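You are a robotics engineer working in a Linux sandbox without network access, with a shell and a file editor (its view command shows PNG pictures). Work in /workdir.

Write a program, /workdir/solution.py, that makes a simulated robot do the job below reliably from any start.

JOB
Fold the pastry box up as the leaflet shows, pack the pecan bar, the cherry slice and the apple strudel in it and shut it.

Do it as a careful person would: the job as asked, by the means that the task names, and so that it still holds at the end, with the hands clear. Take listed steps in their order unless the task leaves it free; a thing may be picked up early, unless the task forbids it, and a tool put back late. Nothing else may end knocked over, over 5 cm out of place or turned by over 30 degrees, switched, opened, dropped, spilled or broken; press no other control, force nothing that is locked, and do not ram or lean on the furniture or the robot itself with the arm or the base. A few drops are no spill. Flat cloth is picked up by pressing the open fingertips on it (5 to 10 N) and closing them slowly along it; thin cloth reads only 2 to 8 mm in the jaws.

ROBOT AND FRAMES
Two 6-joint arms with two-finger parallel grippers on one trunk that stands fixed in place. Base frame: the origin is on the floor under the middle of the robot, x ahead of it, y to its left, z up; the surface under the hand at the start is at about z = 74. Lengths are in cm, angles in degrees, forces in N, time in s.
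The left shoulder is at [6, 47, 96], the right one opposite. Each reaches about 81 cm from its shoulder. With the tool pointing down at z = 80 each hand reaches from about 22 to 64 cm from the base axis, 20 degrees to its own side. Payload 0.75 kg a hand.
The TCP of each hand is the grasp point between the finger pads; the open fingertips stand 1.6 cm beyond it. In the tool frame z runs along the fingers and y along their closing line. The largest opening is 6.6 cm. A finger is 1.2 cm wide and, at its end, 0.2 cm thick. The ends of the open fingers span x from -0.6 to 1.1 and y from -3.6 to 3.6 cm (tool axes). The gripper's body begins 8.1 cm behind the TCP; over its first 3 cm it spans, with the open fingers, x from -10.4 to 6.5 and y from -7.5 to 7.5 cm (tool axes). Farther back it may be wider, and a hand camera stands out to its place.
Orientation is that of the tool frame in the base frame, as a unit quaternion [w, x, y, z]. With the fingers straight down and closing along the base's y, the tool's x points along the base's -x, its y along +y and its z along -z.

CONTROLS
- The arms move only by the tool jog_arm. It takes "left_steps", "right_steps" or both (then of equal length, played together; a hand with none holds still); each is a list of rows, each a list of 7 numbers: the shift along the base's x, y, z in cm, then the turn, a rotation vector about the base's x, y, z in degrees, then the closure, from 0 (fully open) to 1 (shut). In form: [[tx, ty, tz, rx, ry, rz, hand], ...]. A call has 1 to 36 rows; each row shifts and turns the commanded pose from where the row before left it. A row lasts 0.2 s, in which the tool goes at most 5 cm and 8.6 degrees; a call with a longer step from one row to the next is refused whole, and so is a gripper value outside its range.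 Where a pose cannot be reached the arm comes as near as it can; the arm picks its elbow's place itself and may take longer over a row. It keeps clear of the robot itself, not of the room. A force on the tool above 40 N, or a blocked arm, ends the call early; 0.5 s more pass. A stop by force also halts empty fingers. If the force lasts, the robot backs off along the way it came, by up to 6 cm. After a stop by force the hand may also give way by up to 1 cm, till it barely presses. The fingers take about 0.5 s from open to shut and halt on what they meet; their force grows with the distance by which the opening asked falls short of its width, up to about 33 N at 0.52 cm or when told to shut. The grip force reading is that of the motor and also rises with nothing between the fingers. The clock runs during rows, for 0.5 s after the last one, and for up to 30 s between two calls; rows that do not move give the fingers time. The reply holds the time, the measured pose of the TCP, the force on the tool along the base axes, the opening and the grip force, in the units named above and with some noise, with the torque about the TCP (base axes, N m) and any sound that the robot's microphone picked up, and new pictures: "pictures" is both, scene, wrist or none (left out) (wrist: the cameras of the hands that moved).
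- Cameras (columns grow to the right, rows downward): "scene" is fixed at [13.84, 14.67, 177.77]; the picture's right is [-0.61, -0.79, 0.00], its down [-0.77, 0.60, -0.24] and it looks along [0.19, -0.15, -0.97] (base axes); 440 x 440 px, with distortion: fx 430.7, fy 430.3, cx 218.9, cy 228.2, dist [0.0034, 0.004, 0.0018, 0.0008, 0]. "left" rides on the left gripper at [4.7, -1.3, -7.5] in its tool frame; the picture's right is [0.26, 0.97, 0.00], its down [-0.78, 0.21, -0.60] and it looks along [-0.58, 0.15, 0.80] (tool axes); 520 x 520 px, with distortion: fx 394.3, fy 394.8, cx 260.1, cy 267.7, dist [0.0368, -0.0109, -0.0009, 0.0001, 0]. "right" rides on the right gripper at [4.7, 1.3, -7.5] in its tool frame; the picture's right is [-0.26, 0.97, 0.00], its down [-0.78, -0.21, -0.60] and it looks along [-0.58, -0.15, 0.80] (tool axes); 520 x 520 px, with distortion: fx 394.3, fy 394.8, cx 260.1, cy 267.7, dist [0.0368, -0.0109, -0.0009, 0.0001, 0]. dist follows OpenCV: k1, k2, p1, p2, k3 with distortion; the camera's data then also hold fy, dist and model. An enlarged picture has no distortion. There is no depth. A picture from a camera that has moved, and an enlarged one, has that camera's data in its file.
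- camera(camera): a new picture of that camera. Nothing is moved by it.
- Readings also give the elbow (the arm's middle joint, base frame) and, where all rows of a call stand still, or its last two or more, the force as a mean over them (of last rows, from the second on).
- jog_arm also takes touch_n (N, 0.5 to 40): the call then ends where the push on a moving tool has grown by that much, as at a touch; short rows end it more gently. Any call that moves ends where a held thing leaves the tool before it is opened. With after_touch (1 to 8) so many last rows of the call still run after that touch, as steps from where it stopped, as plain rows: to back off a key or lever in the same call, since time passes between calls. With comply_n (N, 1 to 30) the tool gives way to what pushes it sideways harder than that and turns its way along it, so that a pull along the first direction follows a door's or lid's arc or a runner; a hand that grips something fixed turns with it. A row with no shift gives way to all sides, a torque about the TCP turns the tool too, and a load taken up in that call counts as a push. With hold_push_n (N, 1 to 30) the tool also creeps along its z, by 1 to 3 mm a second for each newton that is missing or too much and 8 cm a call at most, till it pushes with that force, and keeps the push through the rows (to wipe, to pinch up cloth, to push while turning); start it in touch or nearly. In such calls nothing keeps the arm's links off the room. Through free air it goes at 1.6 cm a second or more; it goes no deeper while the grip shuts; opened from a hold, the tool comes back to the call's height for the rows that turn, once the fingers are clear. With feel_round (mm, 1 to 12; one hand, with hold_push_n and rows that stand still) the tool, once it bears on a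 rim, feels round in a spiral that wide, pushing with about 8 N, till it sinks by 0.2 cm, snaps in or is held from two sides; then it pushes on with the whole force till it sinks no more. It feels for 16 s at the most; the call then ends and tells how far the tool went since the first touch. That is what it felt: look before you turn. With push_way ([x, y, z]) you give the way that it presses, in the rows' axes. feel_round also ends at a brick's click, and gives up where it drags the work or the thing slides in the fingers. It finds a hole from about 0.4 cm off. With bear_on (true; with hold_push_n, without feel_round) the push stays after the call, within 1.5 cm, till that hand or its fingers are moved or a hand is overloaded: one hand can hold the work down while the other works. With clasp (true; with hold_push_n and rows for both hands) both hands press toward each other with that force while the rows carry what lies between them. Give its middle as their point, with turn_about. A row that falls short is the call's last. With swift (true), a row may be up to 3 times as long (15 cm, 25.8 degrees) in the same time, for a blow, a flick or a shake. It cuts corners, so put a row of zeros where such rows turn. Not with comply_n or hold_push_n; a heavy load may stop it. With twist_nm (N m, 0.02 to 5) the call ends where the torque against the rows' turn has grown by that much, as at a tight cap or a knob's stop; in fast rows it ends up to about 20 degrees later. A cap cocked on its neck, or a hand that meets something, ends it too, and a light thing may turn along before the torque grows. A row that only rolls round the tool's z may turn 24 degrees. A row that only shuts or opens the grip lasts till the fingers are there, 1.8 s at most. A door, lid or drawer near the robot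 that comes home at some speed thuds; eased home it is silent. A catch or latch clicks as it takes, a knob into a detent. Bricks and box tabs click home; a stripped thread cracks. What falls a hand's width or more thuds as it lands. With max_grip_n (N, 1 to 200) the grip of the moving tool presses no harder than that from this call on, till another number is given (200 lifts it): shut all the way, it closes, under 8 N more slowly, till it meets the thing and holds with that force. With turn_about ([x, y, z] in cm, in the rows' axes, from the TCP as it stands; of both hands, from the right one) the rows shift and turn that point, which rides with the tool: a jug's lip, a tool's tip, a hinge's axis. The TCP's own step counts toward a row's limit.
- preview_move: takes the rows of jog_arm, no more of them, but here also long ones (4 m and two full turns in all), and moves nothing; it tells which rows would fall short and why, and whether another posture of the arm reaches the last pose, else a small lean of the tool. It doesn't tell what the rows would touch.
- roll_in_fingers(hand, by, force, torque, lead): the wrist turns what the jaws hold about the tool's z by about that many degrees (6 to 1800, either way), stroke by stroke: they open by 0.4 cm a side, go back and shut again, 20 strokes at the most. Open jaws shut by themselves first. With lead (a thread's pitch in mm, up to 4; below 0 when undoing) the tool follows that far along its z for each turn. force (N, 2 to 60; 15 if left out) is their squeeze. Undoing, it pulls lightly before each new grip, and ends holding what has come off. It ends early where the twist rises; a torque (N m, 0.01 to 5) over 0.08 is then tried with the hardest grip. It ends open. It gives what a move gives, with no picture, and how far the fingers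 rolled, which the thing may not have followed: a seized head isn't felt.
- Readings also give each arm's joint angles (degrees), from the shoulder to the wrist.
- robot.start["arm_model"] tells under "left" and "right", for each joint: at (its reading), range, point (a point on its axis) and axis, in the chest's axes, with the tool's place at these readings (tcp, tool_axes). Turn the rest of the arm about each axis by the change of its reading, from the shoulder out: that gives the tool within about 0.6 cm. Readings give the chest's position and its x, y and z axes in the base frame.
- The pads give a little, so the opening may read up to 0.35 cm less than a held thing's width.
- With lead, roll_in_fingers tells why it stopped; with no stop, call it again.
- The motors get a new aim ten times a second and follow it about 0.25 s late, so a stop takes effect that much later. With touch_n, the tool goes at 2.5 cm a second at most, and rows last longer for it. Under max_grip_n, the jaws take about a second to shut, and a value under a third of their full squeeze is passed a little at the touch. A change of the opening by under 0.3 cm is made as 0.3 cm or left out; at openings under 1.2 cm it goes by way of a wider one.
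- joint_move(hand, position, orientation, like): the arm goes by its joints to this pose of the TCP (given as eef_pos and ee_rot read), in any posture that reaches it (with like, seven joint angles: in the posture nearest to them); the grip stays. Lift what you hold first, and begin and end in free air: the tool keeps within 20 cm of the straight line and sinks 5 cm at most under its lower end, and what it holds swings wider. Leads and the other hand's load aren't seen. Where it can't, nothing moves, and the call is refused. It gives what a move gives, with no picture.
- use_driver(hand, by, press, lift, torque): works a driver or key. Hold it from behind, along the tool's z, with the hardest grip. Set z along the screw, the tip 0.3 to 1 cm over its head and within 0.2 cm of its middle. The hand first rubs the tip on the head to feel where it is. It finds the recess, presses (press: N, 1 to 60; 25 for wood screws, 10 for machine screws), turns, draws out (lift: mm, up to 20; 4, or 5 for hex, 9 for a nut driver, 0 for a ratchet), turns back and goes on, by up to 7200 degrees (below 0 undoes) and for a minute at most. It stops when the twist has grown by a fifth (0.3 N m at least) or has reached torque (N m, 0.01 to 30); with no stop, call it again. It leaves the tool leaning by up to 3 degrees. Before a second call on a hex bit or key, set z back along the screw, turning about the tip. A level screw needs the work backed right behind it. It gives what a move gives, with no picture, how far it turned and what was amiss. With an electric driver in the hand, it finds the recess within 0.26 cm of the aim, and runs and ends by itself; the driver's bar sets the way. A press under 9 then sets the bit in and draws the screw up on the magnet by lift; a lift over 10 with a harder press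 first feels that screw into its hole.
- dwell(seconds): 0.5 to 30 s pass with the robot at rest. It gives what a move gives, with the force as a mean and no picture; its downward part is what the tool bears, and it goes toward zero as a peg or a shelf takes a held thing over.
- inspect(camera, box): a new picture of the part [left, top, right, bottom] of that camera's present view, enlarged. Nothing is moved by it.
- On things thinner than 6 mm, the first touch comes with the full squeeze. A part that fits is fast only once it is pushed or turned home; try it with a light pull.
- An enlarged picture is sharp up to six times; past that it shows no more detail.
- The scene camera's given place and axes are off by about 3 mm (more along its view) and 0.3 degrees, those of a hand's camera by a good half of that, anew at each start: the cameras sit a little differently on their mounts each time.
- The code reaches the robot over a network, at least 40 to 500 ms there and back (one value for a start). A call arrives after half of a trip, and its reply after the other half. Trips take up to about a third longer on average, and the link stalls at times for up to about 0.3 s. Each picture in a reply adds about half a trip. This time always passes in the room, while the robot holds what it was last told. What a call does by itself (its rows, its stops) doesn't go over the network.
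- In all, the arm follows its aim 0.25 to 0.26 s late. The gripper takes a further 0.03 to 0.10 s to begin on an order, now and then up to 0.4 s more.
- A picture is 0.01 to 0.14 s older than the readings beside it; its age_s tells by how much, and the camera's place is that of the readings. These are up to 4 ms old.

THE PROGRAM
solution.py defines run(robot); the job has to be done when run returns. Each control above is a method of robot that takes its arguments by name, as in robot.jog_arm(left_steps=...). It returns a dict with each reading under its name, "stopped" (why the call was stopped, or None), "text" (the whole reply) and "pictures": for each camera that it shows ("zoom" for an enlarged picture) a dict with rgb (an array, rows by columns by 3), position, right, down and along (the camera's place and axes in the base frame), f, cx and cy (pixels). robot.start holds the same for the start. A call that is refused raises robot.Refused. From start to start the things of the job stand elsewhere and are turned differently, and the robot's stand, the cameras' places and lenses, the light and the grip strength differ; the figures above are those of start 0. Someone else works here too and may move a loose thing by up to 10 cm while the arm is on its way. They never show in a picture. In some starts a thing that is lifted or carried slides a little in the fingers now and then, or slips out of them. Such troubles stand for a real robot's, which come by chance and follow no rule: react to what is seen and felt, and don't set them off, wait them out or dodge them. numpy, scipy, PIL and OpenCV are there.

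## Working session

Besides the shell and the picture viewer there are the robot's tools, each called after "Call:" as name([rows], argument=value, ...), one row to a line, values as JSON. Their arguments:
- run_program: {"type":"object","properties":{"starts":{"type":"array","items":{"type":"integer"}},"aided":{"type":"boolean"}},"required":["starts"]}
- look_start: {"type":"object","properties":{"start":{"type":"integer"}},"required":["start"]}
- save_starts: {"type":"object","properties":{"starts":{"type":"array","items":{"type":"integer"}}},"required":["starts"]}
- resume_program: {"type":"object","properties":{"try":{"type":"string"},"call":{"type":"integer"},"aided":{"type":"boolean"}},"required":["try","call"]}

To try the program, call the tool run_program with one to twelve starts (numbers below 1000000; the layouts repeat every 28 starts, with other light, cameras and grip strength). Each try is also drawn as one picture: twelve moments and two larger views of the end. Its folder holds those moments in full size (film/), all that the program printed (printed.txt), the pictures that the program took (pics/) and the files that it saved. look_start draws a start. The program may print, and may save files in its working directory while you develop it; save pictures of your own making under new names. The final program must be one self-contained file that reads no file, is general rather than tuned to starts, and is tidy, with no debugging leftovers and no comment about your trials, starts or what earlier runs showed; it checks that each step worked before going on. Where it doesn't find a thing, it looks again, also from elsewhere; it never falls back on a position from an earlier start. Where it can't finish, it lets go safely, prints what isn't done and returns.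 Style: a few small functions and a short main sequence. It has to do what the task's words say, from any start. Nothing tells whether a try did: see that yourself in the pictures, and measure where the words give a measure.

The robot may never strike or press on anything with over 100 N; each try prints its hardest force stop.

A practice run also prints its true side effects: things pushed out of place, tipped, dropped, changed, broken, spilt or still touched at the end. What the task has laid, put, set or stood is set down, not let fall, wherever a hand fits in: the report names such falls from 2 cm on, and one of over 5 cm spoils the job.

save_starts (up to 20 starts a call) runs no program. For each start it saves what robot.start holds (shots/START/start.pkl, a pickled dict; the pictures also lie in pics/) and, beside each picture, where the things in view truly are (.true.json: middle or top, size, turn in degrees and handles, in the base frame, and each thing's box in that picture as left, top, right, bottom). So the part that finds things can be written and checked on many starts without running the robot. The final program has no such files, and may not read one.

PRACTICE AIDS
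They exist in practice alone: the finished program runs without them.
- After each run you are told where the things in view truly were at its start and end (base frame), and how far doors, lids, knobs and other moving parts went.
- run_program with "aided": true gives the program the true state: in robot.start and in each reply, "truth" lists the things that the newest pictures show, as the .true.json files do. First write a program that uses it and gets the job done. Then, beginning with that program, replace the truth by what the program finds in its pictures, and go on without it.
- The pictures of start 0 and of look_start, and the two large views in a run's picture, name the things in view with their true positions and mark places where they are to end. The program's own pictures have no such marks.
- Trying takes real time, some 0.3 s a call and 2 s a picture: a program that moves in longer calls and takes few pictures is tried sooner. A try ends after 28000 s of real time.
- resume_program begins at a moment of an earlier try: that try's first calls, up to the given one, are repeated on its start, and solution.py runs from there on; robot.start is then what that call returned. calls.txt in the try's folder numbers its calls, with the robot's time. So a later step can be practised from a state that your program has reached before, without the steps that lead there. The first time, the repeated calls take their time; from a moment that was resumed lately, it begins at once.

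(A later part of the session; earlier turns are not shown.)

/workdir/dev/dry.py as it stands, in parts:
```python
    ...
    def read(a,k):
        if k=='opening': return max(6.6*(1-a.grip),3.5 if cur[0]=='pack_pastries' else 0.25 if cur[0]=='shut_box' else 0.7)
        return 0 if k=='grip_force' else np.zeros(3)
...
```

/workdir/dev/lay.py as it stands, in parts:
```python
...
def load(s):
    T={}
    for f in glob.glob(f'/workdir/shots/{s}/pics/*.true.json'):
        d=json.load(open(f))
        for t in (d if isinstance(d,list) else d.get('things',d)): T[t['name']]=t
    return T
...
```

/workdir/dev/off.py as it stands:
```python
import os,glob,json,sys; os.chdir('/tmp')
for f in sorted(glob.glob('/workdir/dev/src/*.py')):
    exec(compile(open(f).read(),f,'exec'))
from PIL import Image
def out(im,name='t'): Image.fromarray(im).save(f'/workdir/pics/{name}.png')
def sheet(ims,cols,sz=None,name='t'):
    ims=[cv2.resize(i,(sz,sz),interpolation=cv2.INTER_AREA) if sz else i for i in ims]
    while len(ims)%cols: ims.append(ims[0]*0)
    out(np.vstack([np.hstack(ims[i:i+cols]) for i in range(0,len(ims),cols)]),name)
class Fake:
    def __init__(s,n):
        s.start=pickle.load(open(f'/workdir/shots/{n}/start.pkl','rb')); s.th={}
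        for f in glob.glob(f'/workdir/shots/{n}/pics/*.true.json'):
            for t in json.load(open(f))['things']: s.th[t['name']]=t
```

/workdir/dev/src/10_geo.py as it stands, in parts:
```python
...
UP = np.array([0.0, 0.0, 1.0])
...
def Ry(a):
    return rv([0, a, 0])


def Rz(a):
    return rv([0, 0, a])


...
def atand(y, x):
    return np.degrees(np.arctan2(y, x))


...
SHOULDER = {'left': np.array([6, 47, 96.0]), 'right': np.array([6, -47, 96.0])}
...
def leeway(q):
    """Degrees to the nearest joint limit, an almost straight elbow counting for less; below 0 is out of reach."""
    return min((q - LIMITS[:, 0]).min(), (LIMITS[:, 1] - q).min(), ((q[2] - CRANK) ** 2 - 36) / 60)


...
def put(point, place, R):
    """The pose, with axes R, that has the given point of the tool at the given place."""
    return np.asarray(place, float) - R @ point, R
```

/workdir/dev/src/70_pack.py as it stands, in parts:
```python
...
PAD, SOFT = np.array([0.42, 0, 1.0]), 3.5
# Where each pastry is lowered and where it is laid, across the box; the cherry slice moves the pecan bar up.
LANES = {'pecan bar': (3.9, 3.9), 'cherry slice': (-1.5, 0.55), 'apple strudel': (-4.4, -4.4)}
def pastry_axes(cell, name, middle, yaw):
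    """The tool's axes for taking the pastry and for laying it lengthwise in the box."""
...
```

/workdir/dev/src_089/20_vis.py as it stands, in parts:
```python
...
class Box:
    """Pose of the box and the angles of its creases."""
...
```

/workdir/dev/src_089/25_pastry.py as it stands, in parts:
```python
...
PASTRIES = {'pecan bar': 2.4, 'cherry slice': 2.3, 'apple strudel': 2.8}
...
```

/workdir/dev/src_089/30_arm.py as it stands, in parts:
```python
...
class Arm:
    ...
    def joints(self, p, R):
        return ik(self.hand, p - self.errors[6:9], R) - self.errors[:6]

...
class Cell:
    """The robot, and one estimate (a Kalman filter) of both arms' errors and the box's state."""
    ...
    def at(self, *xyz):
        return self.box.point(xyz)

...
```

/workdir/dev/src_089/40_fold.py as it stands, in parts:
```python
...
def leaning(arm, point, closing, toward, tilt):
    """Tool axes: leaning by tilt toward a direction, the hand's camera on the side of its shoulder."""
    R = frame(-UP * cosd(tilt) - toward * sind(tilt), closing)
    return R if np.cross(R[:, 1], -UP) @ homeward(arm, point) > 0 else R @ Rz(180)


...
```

```bash
cd /workdir/dev; cat dry.py | head -40; cat lay.py | head -20; grep -E 'spot apple|spot cherry' ../runs/092_start7/log.txt | head
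```

```text
exec(open('/workdir/dev/off.py').read())
# kinematic dry run: perfect arms, perfect sight
def dry(n,verbose=0):
    f=Fake(n); c=HOOK.cell=Cell(f); th=f.th; stat={}; cur=['']
    t=th['pastry box']; P={k:(np.array([*th[k]['centre'][:2],75.6]),th[k]['yaw']) for k in PASTRIES if k in th}
    if len(P)<3:
        import lay; 
        k=list(P)[0]; i=list(PASTRIES).index(k)
        for j,m in enumerate(PASTRIES): P.setdefault(m,(P[k][0]+7.4*(j-i)*Rz(P[k][1])[:,0],P[k][1]))
    body=np.array([(x,y,z) for z in(-8.1,-11) for x,y in((2.9,7.5),(2.9,-7.5),(-2.1,7.5),(-2.1,-7.5),(6.5,3),(6.5,-3),(-10.4,3),(-10.4,-3))])
    def note(k,v):
        import inspect as I
        names=[fr.function for fr in I.stack(0) if fr.function in('slide','carry','crease','fold_ear','lift_front','roll_front','press_tabs','hold','take_pastry','lay_pastry','shut_lid','survey','park')]
        key=(k,(names[0] if names else cur[0])+(CUR[0] if names[:1] in(['crease'],['fold_ear']) else '')); stat[key]=min(stat.get(key,99),v)
    def play(arm,path,load=None,**o):
        lw=min(leeway(q) for q,_ in path); note('lee',lw)
        if lw<-1: raise Trouble(f'{arm.hand} reach {lw:.0f} {path[int(np.argmin([leeway(q) for q,_ in path]))][0].round()}')
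        st=pa=99
        for q,g in path[::2]+path[-1:]:
            p,R=arm.true(q); w=6.6*(1-g); pts=np.vstack([body]+[finger_corners(s,w)[:4]*(1-t)+t*np.array([(x,s*y,-8.1) for x in(-2.1,2.9) for y in(3,7.5)]) for s in(1,-1) for t in (0,.25,.5)])@R.T+p
            st=min(st,np.maximum(pts[:,0]-17.5,pts[:,2]-82.8).min())
            if cur[0] not in('pack_pastries','shut_box'):
                for m,(mid,yaw) in P.items():
                    d=np.abs((pts-mid)@Rz(yaw))-[2,5,1.6]; pa=min(pa,d.max(1).min())
                    if V and d.max(1).min()<.6: print(m,d.max(1).argmin(),pts[d.max(1).argmin()],R[:,2])
                d=np.abs((pts-P['cherry slice'][0]+1.1*UP)@Rz(P['cherry slice'][1]))-[12,8,.6]; pa=min(pa,d.max(1).min())
        note('stand',st); note('tray',pa)
        arm.q,arm.grip=path[-1]
        if load is not None: arm.load=load
        return True
    Arm.play=play; Arm.has_room=lambda *a:True; Arm.wake=lambda a:None; Arm.settle=lambda a,*k:None; Arm.read_joints=lambda a:a.q; Arm.view=lambda a,h=None:None
    def read(a,k):
        if k=='opening': return max(6.6*(1-a.grip),3.5 if cur[0]=='pack_pastries' else 0.25 if cur[0]=='shut_box' else 0.7)
        return 0 if k=='grip_force' else np.zeros(3)
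    Arm.read=read
    def look(s,arm,maybe=(),reach=0,turn=0,held=None):
        if reach: s.box=Box([*t['centre'][:2],TABLE],Rz(t['yaw']))
        return True
    Cell.look=look; Cell.mark=lambda s,n:None; Cell.call=lambda s,*a,**k:None
    def fold(s,peak,gap):
import json,glob,numpy as np
def load(s):
    T={}
    for f in glob.glob(f'/workdir/shots/{s}/pics/*.true.json'):
        d=json.load(open(f))
        for t in (d if isinstance(d,list) else d.get('things',d)): T[t['name']]=t
    return T
if __name__=='__main__':
    import matplotlib
   spot cherry slice 0.85 [ 59.75 -18.75] 58 err [0.  0.1] 1 z75.5 tilt0
   spot cherry slice 0.89 [ 59.75 -18.75] 58 err [0.  0.1] 1 z75.5 tilt0
   spot cherry slice 0.91 [ 59.75 -18.75] 58 err [0.  0.1] 1 z75.5 tilt0
   spot cherry slice 0.89 [ 60. -19.] 58 err [ 0.3 -0.2] 1 z75.5 tilt0
   spot cherry slice 0.78 [41.31  3.77] 2 err [0.  0.4] 1 z75.4 tilt0
   spot apple strudel 0.74 [ 64.   -12.75] 62 err [ 0.3 -0.2] 7 z75.8 tilt0
   spot apple strudel 0.79 [ 64.   -12.25] 56 err [0.3 0.3] 1 z75.8 tilt0
   spot apple strudel 0.84 [ 63.5  -12.25] 56 err [-0.2  0.3] 1 z75.8 tilt0
   spot apple strudel 0.76 [ 64.59 -11.22] 56 err [0.5 0.5] 0 z75.8 tilt0
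   spot apple strudel 0.84 [ 65.09 -12.22] 56 err [ 1.  -0.5] 0 z75.8 tilt0
```

```bash
cd /workdir/runs; awk '/spot apple strudel 0.74/,/TROUBLE/' 092_start7/log.txt | cut -c1-150 | head -50
```

```text
   spot apple strudel 0.74 [ 64.   -12.75] 62 err [ 0.3 -0.2] 7 z75.8 tilt0
793r 14.0,-21.3,16.5 e-0.0,0.1,-0.0 F-13,-8,-1 w6.57/0   
   spot apple strudel 0.79 [ 64.   -12.25] 56 err [0.3 0.3] 1 z75.8 tilt0
795r 17.8,-14.0,9.7 e0.1,0.1,0.3 F2,2,3 w6.57/0   
796r 17.8,-14.0,9.2 e0.1,0.2,0.3 F2,2,3 w6.57/0   
   spot apple strudel 0.84 [ 63.5  -12.25] 56 err [-0.2  0.3] 1 z75.8 tilt0
798r 23.1,-16.2,5.7 e0.1,-0.1,0.2 F-14,-11,1 w6.17/0   
799r 23.1,-16.2,5.6 e0.0,-0.0,0.1 F-15,-10,2 w6.17/0   
800r 23.1,-16.1,2.0 e0.1,0.0,0.0 F-6,-5,3 w6.17/0   
801r 23.3,-15.7,2.1 e0.2,0.4,0.1 F6,6,1 w3.52/2   
802r 23.0,-16.0,5.1 e-0.1,0.2,-3.3 F-8,-6,0 w0.82/0   stopped in row 4 (right hand): the held thing left the tool; the commanded pose is now the stopp
803r 22.9,-16.0,5.1 e-0.0,-0.0,0.0 F-9,-7,1 w4.24/0   
804r 22.9,-16.0,5.2 e-0.0,-0.0,0.0 F-8,-6,1 w4.24/0   
805r 22.8,-16.1,12.4 e-0.1,-0.1,-0.8 F2,1,-4 w4.24/0   
807r 14.1,-21.0,16.2 e-0.0,-0.0,-0.3 F18,9,0 w4.24/0   
808r 14.0,-20.9,16.2 e-0.2,0.0,-0.3 F17,10,0 w6.60/0   
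   spot apple strudel 0.76 [ 64.59 -11.22] 56 err [0.5 0.5] 0 z75.8 tilt0
810r -4.8,-6.0,18.3 e-0.3,0.1,0.0 F-9,-13,-3 w6.60/0   
811   look59 q=0.58 208 [161, 207, 207, 208] step [ 0.1 -0.4  0.2  0.3  0.1  0. ] err [ 0.1  0.2 -0.1] flap=96±0(94)
812r 17.7,-13.0,9.7 e-0.1,-0.0,0.2 F-11,-10,2 w6.60/0   
813r 17.8,-13.1,8.8 e0.0,-0.1,0.3 F3,3,2 w6.60/0   
   spot apple strudel 0.84 [ 65.09 -12.22] 56 err [ 1.  -0.5] 0 z75.8 tilt0
815r 23.3,-15.4,5.9 e0.0,-0.1,0.4 F-9,-7,2 w6.00/0   
816r 23.3,-15.4,5.6 e0.0,-0.1,0.1 F-14,-12,2 w6.00/0   
817r 23.4,-15.2,2.3 e0.1,0.1,0.2 F-7,-5,4 w6.00/1   
818r 23.5,-15.2,1.9 e0.1,0.1,-0.1 F-6,-4,2 w3.66/5   
819r 23.2,-15.3,5.3 e-0.1,-0.0,-3.2 F-11,-8,1 w0.95/0   stopped in row 4 (right hand): the held thing left the tool; the commanded pose is now the sto
820r 23.2,-15.4,5.4 e0.0,-0.0,0.1 F-13,-10,1 w4.34/0   
821r 23.2,-15.3,5.4 e0.0,-0.0,0.1 F-13,-9,1 w4.34/0   
822r 23.0,-15.4,12.3 e-0.2,-0.1,-1.0 F1,-0,-5 w4.34/0   
824r 13.6,-20.6,15.7 e0.0,0.1,-0.3 F16,9,-1 w4.34/0   
825r 13.5,-20.6,15.7 e-0.1,0.1,-0.3 F11,7,-1 w6.60/0   
   spot apple strudel 0.76 [ 64.85 -10.67] 60 err [0.3 0.3] 3 z75.8 tilt0
827r -4.9,-5.8,18.3 e-0.4,0.2,0.0 F-9,-13,-3 w6.60/0   
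828   look60 q=0.59 218 [209, 209, 218, 218] step [ 0.1 -0.2  0.   0.1  0.   0. ] err [ 0.2  0.2 -0.1] flap=96±0(94)
829r 17.8,-12.8,9.8 e-0.0,0.0,0.3 F-10,-10,2 w6.60/0   
830r 17.9,-12.9,8.9 e0.1,0.0,0.4 F1,2,4 w6.60/0   
   spot apple strudel 0.83 [ 65.6  -11.42] 58 err [ 1.1 -0.4] 1 z75.8 tilt0
832r 23.4,-14.8,5.9 e-0.1,-0.0,0.4 F-15,-11,2 w5.90/0   
833r 23.5,-14.7,5.6 e0.0,0.1,0.0 F-15,-12,2 w5.90/0   
834r 23.8,-14.4,2.5 e0.3,0.3,0.5 F-2,-1,4 w5.90/0   
835r 23.7,-14.5,2.1 e0.2,0.2,0.1 F-4,-3,1 w3.46/4   
836r 23.5,-14.8,5.8 e-0.0,-0.0,-2.7 F-14,-11,-0 w0.29/0   stopped in row 4 (right hand): the held thing left the tool; the commanded pose is now the s
837r 23.5,-14.8,5.8 e0.0,0.0,0.0 F0,0,0 w4.21/0   
838r 23.5,-14.8,5.8 e0.0,0.0,0.0 F-0,-1,0 w4.21/0   
839r 23.3,-14.9,12.9 e-0.2,-0.1,-1.0 F1,1,-5 w4.21/0   
841r 14.0,-20.1,15.8 e-0.0,0.1,-0.2 F16,10,-0 w4.21/0   
842r 13.8,-20.1,15.8 e-0.1,0.1,-0.2 F15,10,0 w6.60/0   
   spot apple strudel 0.76 [ 65.01 -10.07] 62 err [0.3 0.2] 4 z75.8 tilt0
844r -4.8,-5.8,18.4 e-0.3,0.2,0.1 F-10,-14,-4 w6.60/0   
```

```bash
cd /workdir/dev; cat off.py | head -30; cat > reach.py <<'E'
exec(open('/workdir/dev/off.py').read())
import lay
for n in range(28):
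    T=lay.load(n); f=Fake(n); c=Cell(f); arm=c.right
    P={k:(np.array([*T[k]['centre'][:2],75.6]),T[k]['yaw']) for k in PASTRIES if k in T}
    k=list(P)[0]; i=list(PASTRIES).index(k)
    for j,m in enumerate(PASTRIES): P.setdefault(m,(P[k][0]+7.4*(i-j)*Rz(P[k][1])[:,0],P[k][1]))
    c.box=Box([41.2,4,74],Rz(0)); out=[]
    for m,(mid,yaw) in P.items():
        d=mid-SHOULDER['right']
        if np.hypot(*d[:2])<58: continue
        R,l=pastry_axes(c,m,mid,yaw)
        out.append(f"{m[:5]} d{np.hypot(*d[:2]):.0f} off{(yaw-atand(d[1],d[0])+90)%180-90:.0f} tilt{np.degrees(np.arccos(-l[2,2])):.0f} roll{np.degrees(np.arcsin(abs(R[2,1]))):.0f} lee{arm.leeway(put(PAD,mid,R)):.0f}")
    if out: print(n,' | '.join(out))
E
python3 reach.py
```

```text
import os,glob,json,sys; os.chdir('/tmp')
for f in sorted(glob.glob('/workdir/dev/src/*.py')):
    exec(compile(open(f).read(),f,'exec'))
from PIL import Image
def out(im,name='t'): Image.fromarray(im).save(f'/workdir/pics/{name}.png')
def sheet(ims,cols,sz=None,name='t'):
    ims=[cv2.resize(i,(sz,sz),interpolation=cv2.INTER_AREA) if sz else i for i in ims]
    while len(ims)%cols: ims.append(ims[0]*0)
    out(np.vstack([np.hstack(ims[i:i+cols]) for i in range(0,len(ims),cols)]),name)
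class Fake:
    def __init__(s,n):
        s.start=pickle.load(open(f'/workdir/shots/{n}/start.pkl','rb')); s.th={}
        for f in glob.glob(f'/workdir/shots/{n}/pics/*.true.json'):
            for t in json.load(open(f))['things']: s.th[t['name']]=t
1 pecan d67 off-28 tilt28 roll18 lee7 | cherr d60 off-31 tilt20 roll0 lee11
7 cherr d61 off29 tilt28 roll0 lee10 | apple d67 off24 tilt28 roll18 lee4
```

```bash
cd /workdir/dev; cat > reach2.py <<'E'
exec(open('/workdir/dev/off.py').read())
f=Fake(7); c=Cell(f); arm=c.right; c.box=Box([41.2,4,74],Rz(0)); X,Y,_=c.box.R.T
for name,mid,yaw in (('apple strudel',np.array([63.7,-12.6,76]),55),('pecan bar',np.array([64.5,-15.1,76]),1)):
  lane=c.at(LANES[name][0],0,2)
  for tilt in (24,28,32,36,40,44):
    lay=leaning(arm,lane,X,-Y,tilt); row=[]
    for skew in (0,10,16,22):
      for roll in (0,6,12):
        best=max((arm.leeway(*[put(PAD,mid+z*UP,Rz(yaw+flip+s*skew)@Ry(r*roll)@lay) for z in (0,7)]),flip) for flip in (0,180) for s in (1,-1) for r in (1,-1))
        row.append(f'{best[0]:4.0f}')
      row.append('|')
    print(name[:5],tilt,'lay',round(arm.leeway(put(PAD,lane,lay),put(PAD,lane+7*UP,lay))),' '.join(row))
  print(arm.joints(*put(PAD,mid,pastry_axes(c,name,mid,yaw)[0])))
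E
python3 reach2.py
```

```text
apple 24 lay 20   -9   -9   -6 |   -9   -9    1 |   -9   -8    3 |   -9   -2    5 |
apple 28 lay 21  -10  -10   -4 |  -10  -10    3 |  -10   -1    5 |  -10    2    7 |
apple 32 lay 22  -10  -10   -3 |  -10   -4    4 |  -10    1    7 |   -2    4    8 |
apple 36 lay 23  -11  -11   -3 |  -11   -2    5 |   -5    3    7 |    1    6    9 |
apple 40 lay 23  -12  -12   -3 |  -11   -1    5 |   -2    4    8 |    3    7   10 |
apple 44 lay 23  -12  -12   -4 |  -10   -0    4 |   -1    4    7 |    4    7   10 |
[ 36.98  65.46  42.35 -28.18  50.05  90.59]
pecan 24 lay 7   -9   -9    1 |   -9   -6    5 |   -9    0    6 |   -9    3    7 |
pecan 28 lay 10  -10  -10    2 |  -10    0    6 |   -7    3    8 |   -0    5    9 |
pecan 32 lay 11  -10  -10    3 |  -10    2    7 |   -1    5    9 |    3    7   11 |
pecan 36 lay 12  -11   -6    3 |   -4    3    8 |    1    6   10 |    5    9   12 |
pecan 40 lay 13  -12   -5    2 |   -2    4    8 |    3    7   10 |    6   10   12 |
pecan 44 lay 13  -12   -5    2 |   -1    4    8 |    4    7   10 |    7   10   12 |
[ 22.88  62.46  48.5   27.89  45.56 -88.25]
```

```bash
cd /workdir/runs; for s in 19 2 1 10; do echo "# $s"; grep -B5 -A17 '==== clicked' 092_start$s/log.txt | sed -E 's/(left|right|LFE|RFE|LBE|RBE)=[0-9.]+ ?//g' | cut -c1-125 | awk 'NR!=6'; done
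```

```text
# 19
508l -6.3,-8.4,5.0 e-0.1,-0.1,-0.1 F0,1,10 w0.00/0   
509l -6.3,-8.4,5.0 e-0.1,-0.2,-0.1 F-1,2,19 w0.00/0  top=72.6 inner=107.6 
510l -6.3,-8.4,4.9 e-0.1,-0.1,-0.2 F1,3,20 w0.00/0  top=79.8 inner=100.6  heard: click, click
511l -6.2,-8.5,5.0 e-0.0,-0.2,-0.1 F-4,5,4 w0.10/0  front=89.6 
512l -6.2,-8.4,7.4 e-0.0,-0.1,-0.2 F2,-8,-10 w0.06/0   
513r 2.9,-8.6,0.5 e-0.1,-0.1,-1.0 F11,17,-2 w0.97/2   
514r 2.9,-8.6,0.5 e-0.0,-0.1,-1.0 F11,16,-1 w2.96/0  top=78.1 
515l -6.0,-8.5,6.8 e0.2,-0.3,0.5 F-1,0,4 w0.11/0   
516l -6.2,-8.2,6.2 e0.0,0.1,-0.1 F1,0,1 w0.11/0   
517l -6.2,-8.3,6.2 e0.0,0.0,-0.1 F-0,-1,-5 w0.11/0   
518l -6.3,-8.5,5.1 e-0.1,-0.2,-0.0 F-2,4,5 w0.11/0   
519l -6.2,-8.5,4.9 e-0.0,-0.2,-0.2 F1,-1,3 w0.11/0   
520l -6.4,-8.0,4.1 e-0.2,0.2,-0.9 F2,0,5 w0.02/0   
521l -6.4,-8.0,4.2 e-0.2,0.2,-0.9 F-0,-1,-4 w0.10/0   
522l -6.3,-8.3,7.4 e-0.1,-0.1,-0.1 F0,-4,-6 w0.11/0   
523l -11.4,-5.2,15.4 e0.2,-0.0,-0.2 F3,-7,-3 w0.11/0   
524r 2.7,-8.4,0.8 e-0.3,0.1,-0.7 F-3,-5,0 w2.96/0   
525r 2.7,-8.1,9.8 e-0.3,0.4,-0.7 F3,6,-4 w2.96/0   
526r 2.8,-7.9,12.3 e-0.2,0.6,-0.0 F-2,-3,-3 w2.96/0   
527r -9.7,-47.3,26.6 e-0.2,0.4,0.2 F6,4,2 w2.96/0   
==== fold_front call 527 t=1051.7 front=89.5 top=78.0 inner=100.8 @39.2,13.5,2
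528l -3.0,2.9,19.2 e-0.2,0.0,-0.3 F-7,8,-2 w0.11/0   
# 2
424l -6.1,-8.5,5.1 e0.1,-0.1,-0.0 F-1,-1,21 w0.03/0  top=75.7 inner=104.6 
425l -6.1,-8.5,5.1 e0.1,-0.1,-0.0 F1,-2,19 w0.03/0  top=78.6 inner=101.9 
426l -6.1,-8.5,5.0 e0.1,-0.1,-0.1 F1,-1,20 w0.03/0  top=80.2 inner=100.2  heard: click, click
427l -5.7,-9.5,6.1 e0.5,-1.1,1.0 F-0,-2,-5 w0.23/0   z74.3 tilt1 
428l -5.5,-9.8,9.9 e0.7,-1.4,2.2 F1,-2,-5 w0.23/0   z74.3 tilt1 
429r 3.0,-8.6,1.1 e0.0,-0.1,-0.4 F-1,-3,1 w0.90/10   z74.3 tilt1 
430r 2.8,-8.4,1.1 e-0.1,0.1,-0.4 F-3,-4,1 w3.00/0  top=78.7 
431l -5.6,-10.2,9.0 e0.6,-1.7,2.7 F-1,1,3 w0.23/0   
433l -6.2,-8.1,6.1 e0.0,0.2,-0.2 F1,-0,2 w0.23/0   
434l -6.3,-8.3,6.1 e-0.1,0.1,-0.2 F-2,6,4 w0.23/0   
435l -6.4,-8.3,6.1 e-0.1,0.1,-0.2 F2,-9,-5 w0.23/0   
436l -6.3,-8.3,5.2 e-0.1,0.1,0.1 F-1,2,7 w0.22/0   
437l -6.3,-8.3,5.1 e-0.1,0.1,0.0 F-2,4,7 w0.16/0   
438l -6.4,-8.3,5.1 e-0.2,0.1,-0.0 F-2,6,13 w0.10/0   
439l -6.4,-8.3,5.1 e-0.2,0.1,-0.0 F-2,2,20 w0.05/0  front=89.8 
440l -6.4,-8.3,5.0 e-0.2,0.1,-0.1 F-2,2,20 w0.03/0  top=79.9 inner=99.0 
441l -6.4,-8.3,5.0 e-0.2,0.1,-0.1 F-1,3,18 w0.03/0   
442l -6.4,-8.3,5.0 e-0.2,0.1,-0.1 F-2,3,19 w0.04/0   
443l -6.4,-8.3,5.0 e-0.2,0.1,-0.1 F-1,2,20 w0.04/0   
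444l -6.4,-8.3,5.0 e-0.2,0.1,-0.1 F-1,3,18 w0.04/0   
445l -6.4,-8.3,5.0 e-0.2,0.1,-0.1 F-1,2,19 w0.04/0   
446l -5.9,-9.7,6.3 e0.3,-1.2,1.1 F0,-0,-6 w0.23/0  front=89.4 
# 1
516l -6.0,-8.8,5.3 e0.2,-0.4,0.2 F-4,6,26 w0.00/0  top=63.9 inner=115.8 z74.7 tilt4 
517l -6.1,-8.7,5.2 e0.1,-0.3,0.1 F-1,3,26 w0.00/0  front=89.9 top=70.8 inner=109.3 z74.5 tilt3 
518l -6.1,-8.6,5.1 e0.1,-0.2,-0.0 F-1,-0,30 w0.00/0  front=89.6 top=80.3 inner=100.2 z74.3 tilt1  heard: click, click
519l -6.0,-8.7,5.2 e0.2,-0.3,0.1 F-3,3,6 w0.13/0   z74.4 tilt1 
520l -6.0,-8.4,7.1 e0.2,-0.0,-0.5 F0,1,-7 w0.21/0   z74.3 tilt1 
521r 2.9,-8.6,0.8 e0.1,-0.1,-0.1 F0,-1,-0 w0.90/9   z74.3 tilt1 
522r 2.7,-8.5,0.8 e-0.1,0.0,-0.1 F-1,-0,-0 w3.00/0  top=78.7 
523l -6.1,-8.8,6.3 e0.2,-0.4,0.0 F-1,-0,4 w0.21/0   
524l -6.1,-8.4,6.0 e0.1,0.0,-0.3 F2,-9,-6 w0.21/0   
525l -6.1,-8.3,6.3 e0.1,0.1,-0.0 F3,-11,-6 w0.21/0   
526l -6.2,-8.2,6.3 e0.0,0.2,-0.0 F3,-7,-7 w0.21/0   
527l -6.2,-8.3,5.3 e0.0,0.1,0.2 F-0,2,4 w0.19/0   
528l -6.2,-8.3,5.2 e-0.0,0.1,0.1 F0,5,6 w0.13/0   
529l -6.3,-8.2,5.0 e-0.1,0.2,-0.1 F-0,-1,11 w0.06/0   
530l -6.3,-8.2,5.0 e-0.1,0.2,-0.1 F-1,5,19 w0.00/0  front=90.3 
531l -6.3,-8.1,4.9 e-0.1,0.3,-0.2 F2,-5,23 w0.00/0  front=90.6 top=80.0 inner=99.6 
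532l -6.5,-7.8,4.3 e-0.3,0.6,-0.8 F2,-6,25 w0.00/0  front=89.4 top=81.5 inner=97.5 
533l -6.4,-7.8,4.4 e-0.2,0.5,-0.7 F-1,3,1 w0.19/0   
534l -6.2,-8.0,7.6 e-0.0,0.4,-0.0 F2,-4,-5 w0.21/0   
535l -11.9,-6.8,15.9 e-0.1,-0.0,0.0 F1,-9,-3 w0.21/0   
536r 2.7,-8.5,0.8 e-0.1,0.0,-0.1 F1,1,-1 w3.00/0   
537r 2.5,-8.6,9.2 e-0.2,-0.0,-0.7 F2,2,-5 w3.00/0   
# 10
474l -6.2,-8.4,5.1 e-0.0,-0.2,-0.0 F2,-5,29 w0.00/0  top=78.2 inner=102.2 z74.4 tilt1 
475l -6.2,-8.4,5.1 e-0.0,-0.2,-0.0 F1,-3,30 w0.00/0  top=79.9 inner=100.6 z74.3 tilt1 
476l -6.2,-8.4,5.0 e-0.0,-0.2,-0.0 F1,-2,31 w0.00/0  top=80.3 inner=100.2 z74.3 tilt1  heard: click, click
477l -6.1,-8.4,5.1 e0.1,-0.2,0.0 F-2,5,4 w0.17/0   z74.4 tilt1 
478l -6.2,-8.4,7.8 e0.0,-0.2,0.2 F2,-5,-5 w0.24/0   z74.4 tilt1 
479r 3.4,-8.8,1.1 e0.4,-0.3,-0.4 F-4,-4,0 w0.85/22   z74.4 tilt1 
480r 3.4,-8.7,1.3 e0.4,-0.2,-0.2 F-5,-7,1 w2.96/0  top=78.7 
481l -6.1,-8.6,6.8 e0.1,-0.3,0.5 F0,-1,4 w0.24/0   
482l -6.3,-8.0,6.1 e-0.1,0.2,-0.2 F-0,-1,3 w0.24/0   
483l -6.2,-7.9,6.1 e-0.0,0.3,-0.2 F-2,8,3 w0.24/0   
484l -6.2,-8.2,6.2 e0.0,0.0,-0.1 F1,-2,-5 w0.24/0   
485l -6.1,-8.2,5.2 e0.1,0.0,0.1 F-2,7,5 w0.20/0   
486l -6.1,-8.3,5.2 e0.1,-0.1,0.1 F-3,10,7 w0.20/0   
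487l -6.1,-8.3,5.2 e0.1,-0.1,0.1 F-1,3,11 w0.14/0   
488l -6.1,-8.3,5.1 e0.1,-0.1,0.0 F-1,3,19 w0.03/0   
489l -6.1,-8.3,5.1 e0.1,-0.1,-0.0 F-1,3,23 w0.03/0  front=89.9 top=79.2 
490l -6.1,-8.3,5.0 e0.1,-0.1,-0.1 F-2,3,28 w0.00/0  top=81.7 inner=98.8 
491l -6.1,-8.3,5.0 e0.1,-0.0,-0.1 F-0,3,29 w0.00/0  front=90.3 top=85.6 inner=94.7 
492l -6.1,-8.2,5.0 e0.1,0.0,-0.1 F-1,1,30 w0.00/0  front=90.6 top=87.0 inner=93.0 
493l -6.1,-8.2,5.0 e0.1,0.0,-0.1 F0,1,30 w0.00/0  top=88.9 inner=91.3 
494l -6.1,-8.2,5.0 e0.1,0.0,-0.1 F-2,-2,30 w0.00/0  top=89.6 inner=90.8 
495l -6.0,-8.4,5.1 e0.1,-0.1,-0.0 F-1,1,4 w0.17/0  front=89.3 top=89.0 inner=90.5 
```

```bash
cd /workdir/runs; grep -B22 '==== clicked' 092_start2/log.txt | sed -E 's/(left|right|LFE|RFE|LBE|RBE)=[0-9.]+ ?//g' | cut -c1-190 | head -19; for s in 1 3 4 7 10 12 19; do echo "$s: $(grep -E 'room|==== placed' 092_start$s/log.txt | sed -E 's/.*(@.*)/\1/' | cut -c1-60 | paste -sd'|')"; done; grep '==== placed' 092_start2/log.txt | sed -E 's/.*(@.*)/\1/'
```

```text
   room left hand would fall short: row 6 (row 6: the arm would meet the robot's body; short by 2.4 cm and 3.0 degrees; no clear posture reaches the last pose
   room left hand would fall short: row 6 (row 6: the arm would meet the robot's body; short by 1.3 cm and 2.0 degrees; no clear posture reaches the last pose
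   room left hand would fall short: row 6 (row 6: the arm would meet the robot's body; short by 3.3 cm and 4.0 degrees; no clear posture reaches the last pose
   room left hand would fall short: row 6 (row 6: the arm would meet the robot's body; short by 1.8 cm and 2.0 degrees; no clear posture reaches the last pose
   room left hand would fall short: row 6 (row 6: the arm would meet the robot's body; short by 3.4 cm and 4.0 degrees; no clear posture reaches the last pose
   room left hand would fall short: row 6 (row 6: the arm would meet the robot's body; short by 1.5 cm and 2.0 degrees; no clear posture reaches the last pose
   room left hand would fall short: row 5, 6 (row 5: the arm would meet the robot's body; short by 0.8 cm and 1.0 degrees; no clear posture reaches the last p
414r 3.0,-8.6,1.3 e0.0,-0.1,-0.2 F-1,-2,10 w0.88/9   z74.3 tilt1 
415l -6.4,-8.1,6.1 e-0.2,0.3,-0.2 F-3,6,4 w0.23/0   z74.3 tilt1 
416l -6.2,-8.5,6.4 e0.1,-0.1,0.1 F-2,6,3 w0.23/0   z74.3 tilt1 
417l -6.1,-8.5,5.4 e0.1,-0.1,0.3 F-4,6,5 w0.23/0   z74.3 tilt1 
418l -6.0,-8.7,5.3 e0.2,-0.3,0.2 F-2,3,8 w0.22/0   z74.4 tilt2 
419l -6.0,-8.7,5.3 e0.2,-0.3,0.2 F-1,3,12 w0.16/0  top=61.5 inner=118.0 z74.5 tilt2 
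420l -6.1,-8.6,5.2 e0.1,-0.2,0.1 F-1,0,17 w0.05/0  top=63.7 inner=116.0 z74.4 tilt2 
421l -6.1,-8.6,5.2 e0.1,-0.2,0.1 F0,-2,21 w0.04/0  top=67.5 inner=112.4 z74.3 tilt1 
422l -6.1,-8.6,5.2 e0.1,-0.2,0.1 F-1,-2,20 w0.03/0  top=70.3 inner=109.8 z74.3 tilt1 
423l -6.1,-8.6,5.1 e0.1,-0.2,0.0 F0,-0,21 w0.03/0  top=73.1 inner=107.1 
424l -6.1,-8.5,5.1 e0.1,-0.1,-0.0 F-1,-1,21 w0.03/0  top=75.7 inner=104.6 
425l -6.1,-8.5,5.1 e0.1,-0.1,-0.0 F1,-2,19 w0.03/0  top=78.6 inner=101.9 
1: @38.2,10.0,0|   room every row is in reach
3: @38.9,10.1,0|   room every row is in reach
4: @39.2,10.2,1|   room every row is in reach
7: @38.8,9.7,0|   room every row is in reach
10: @38.3,9.7,-1|   room every row is in reach
12: @38.8,12.3,1|   room every row is in reach
19: @38.9,14.0,0|   room left hand would fall short: row 6 (row 6: the arm wo|   room left hand would fall short: row 6 (row 6: the arm wo|   room left hand would fall short: row 5, 6 (row 5: the arm|   room left hand would fall short: row 6 (row 6: the arm wo|   room left hand would fall short: row 5, 6 (row 5: the arm|   room left hand would fall short: row 3, 6 (row 3: the arm|   room left hand would fall short: row 6 (row 6: the arm wo
@38.2,9.9,0
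```

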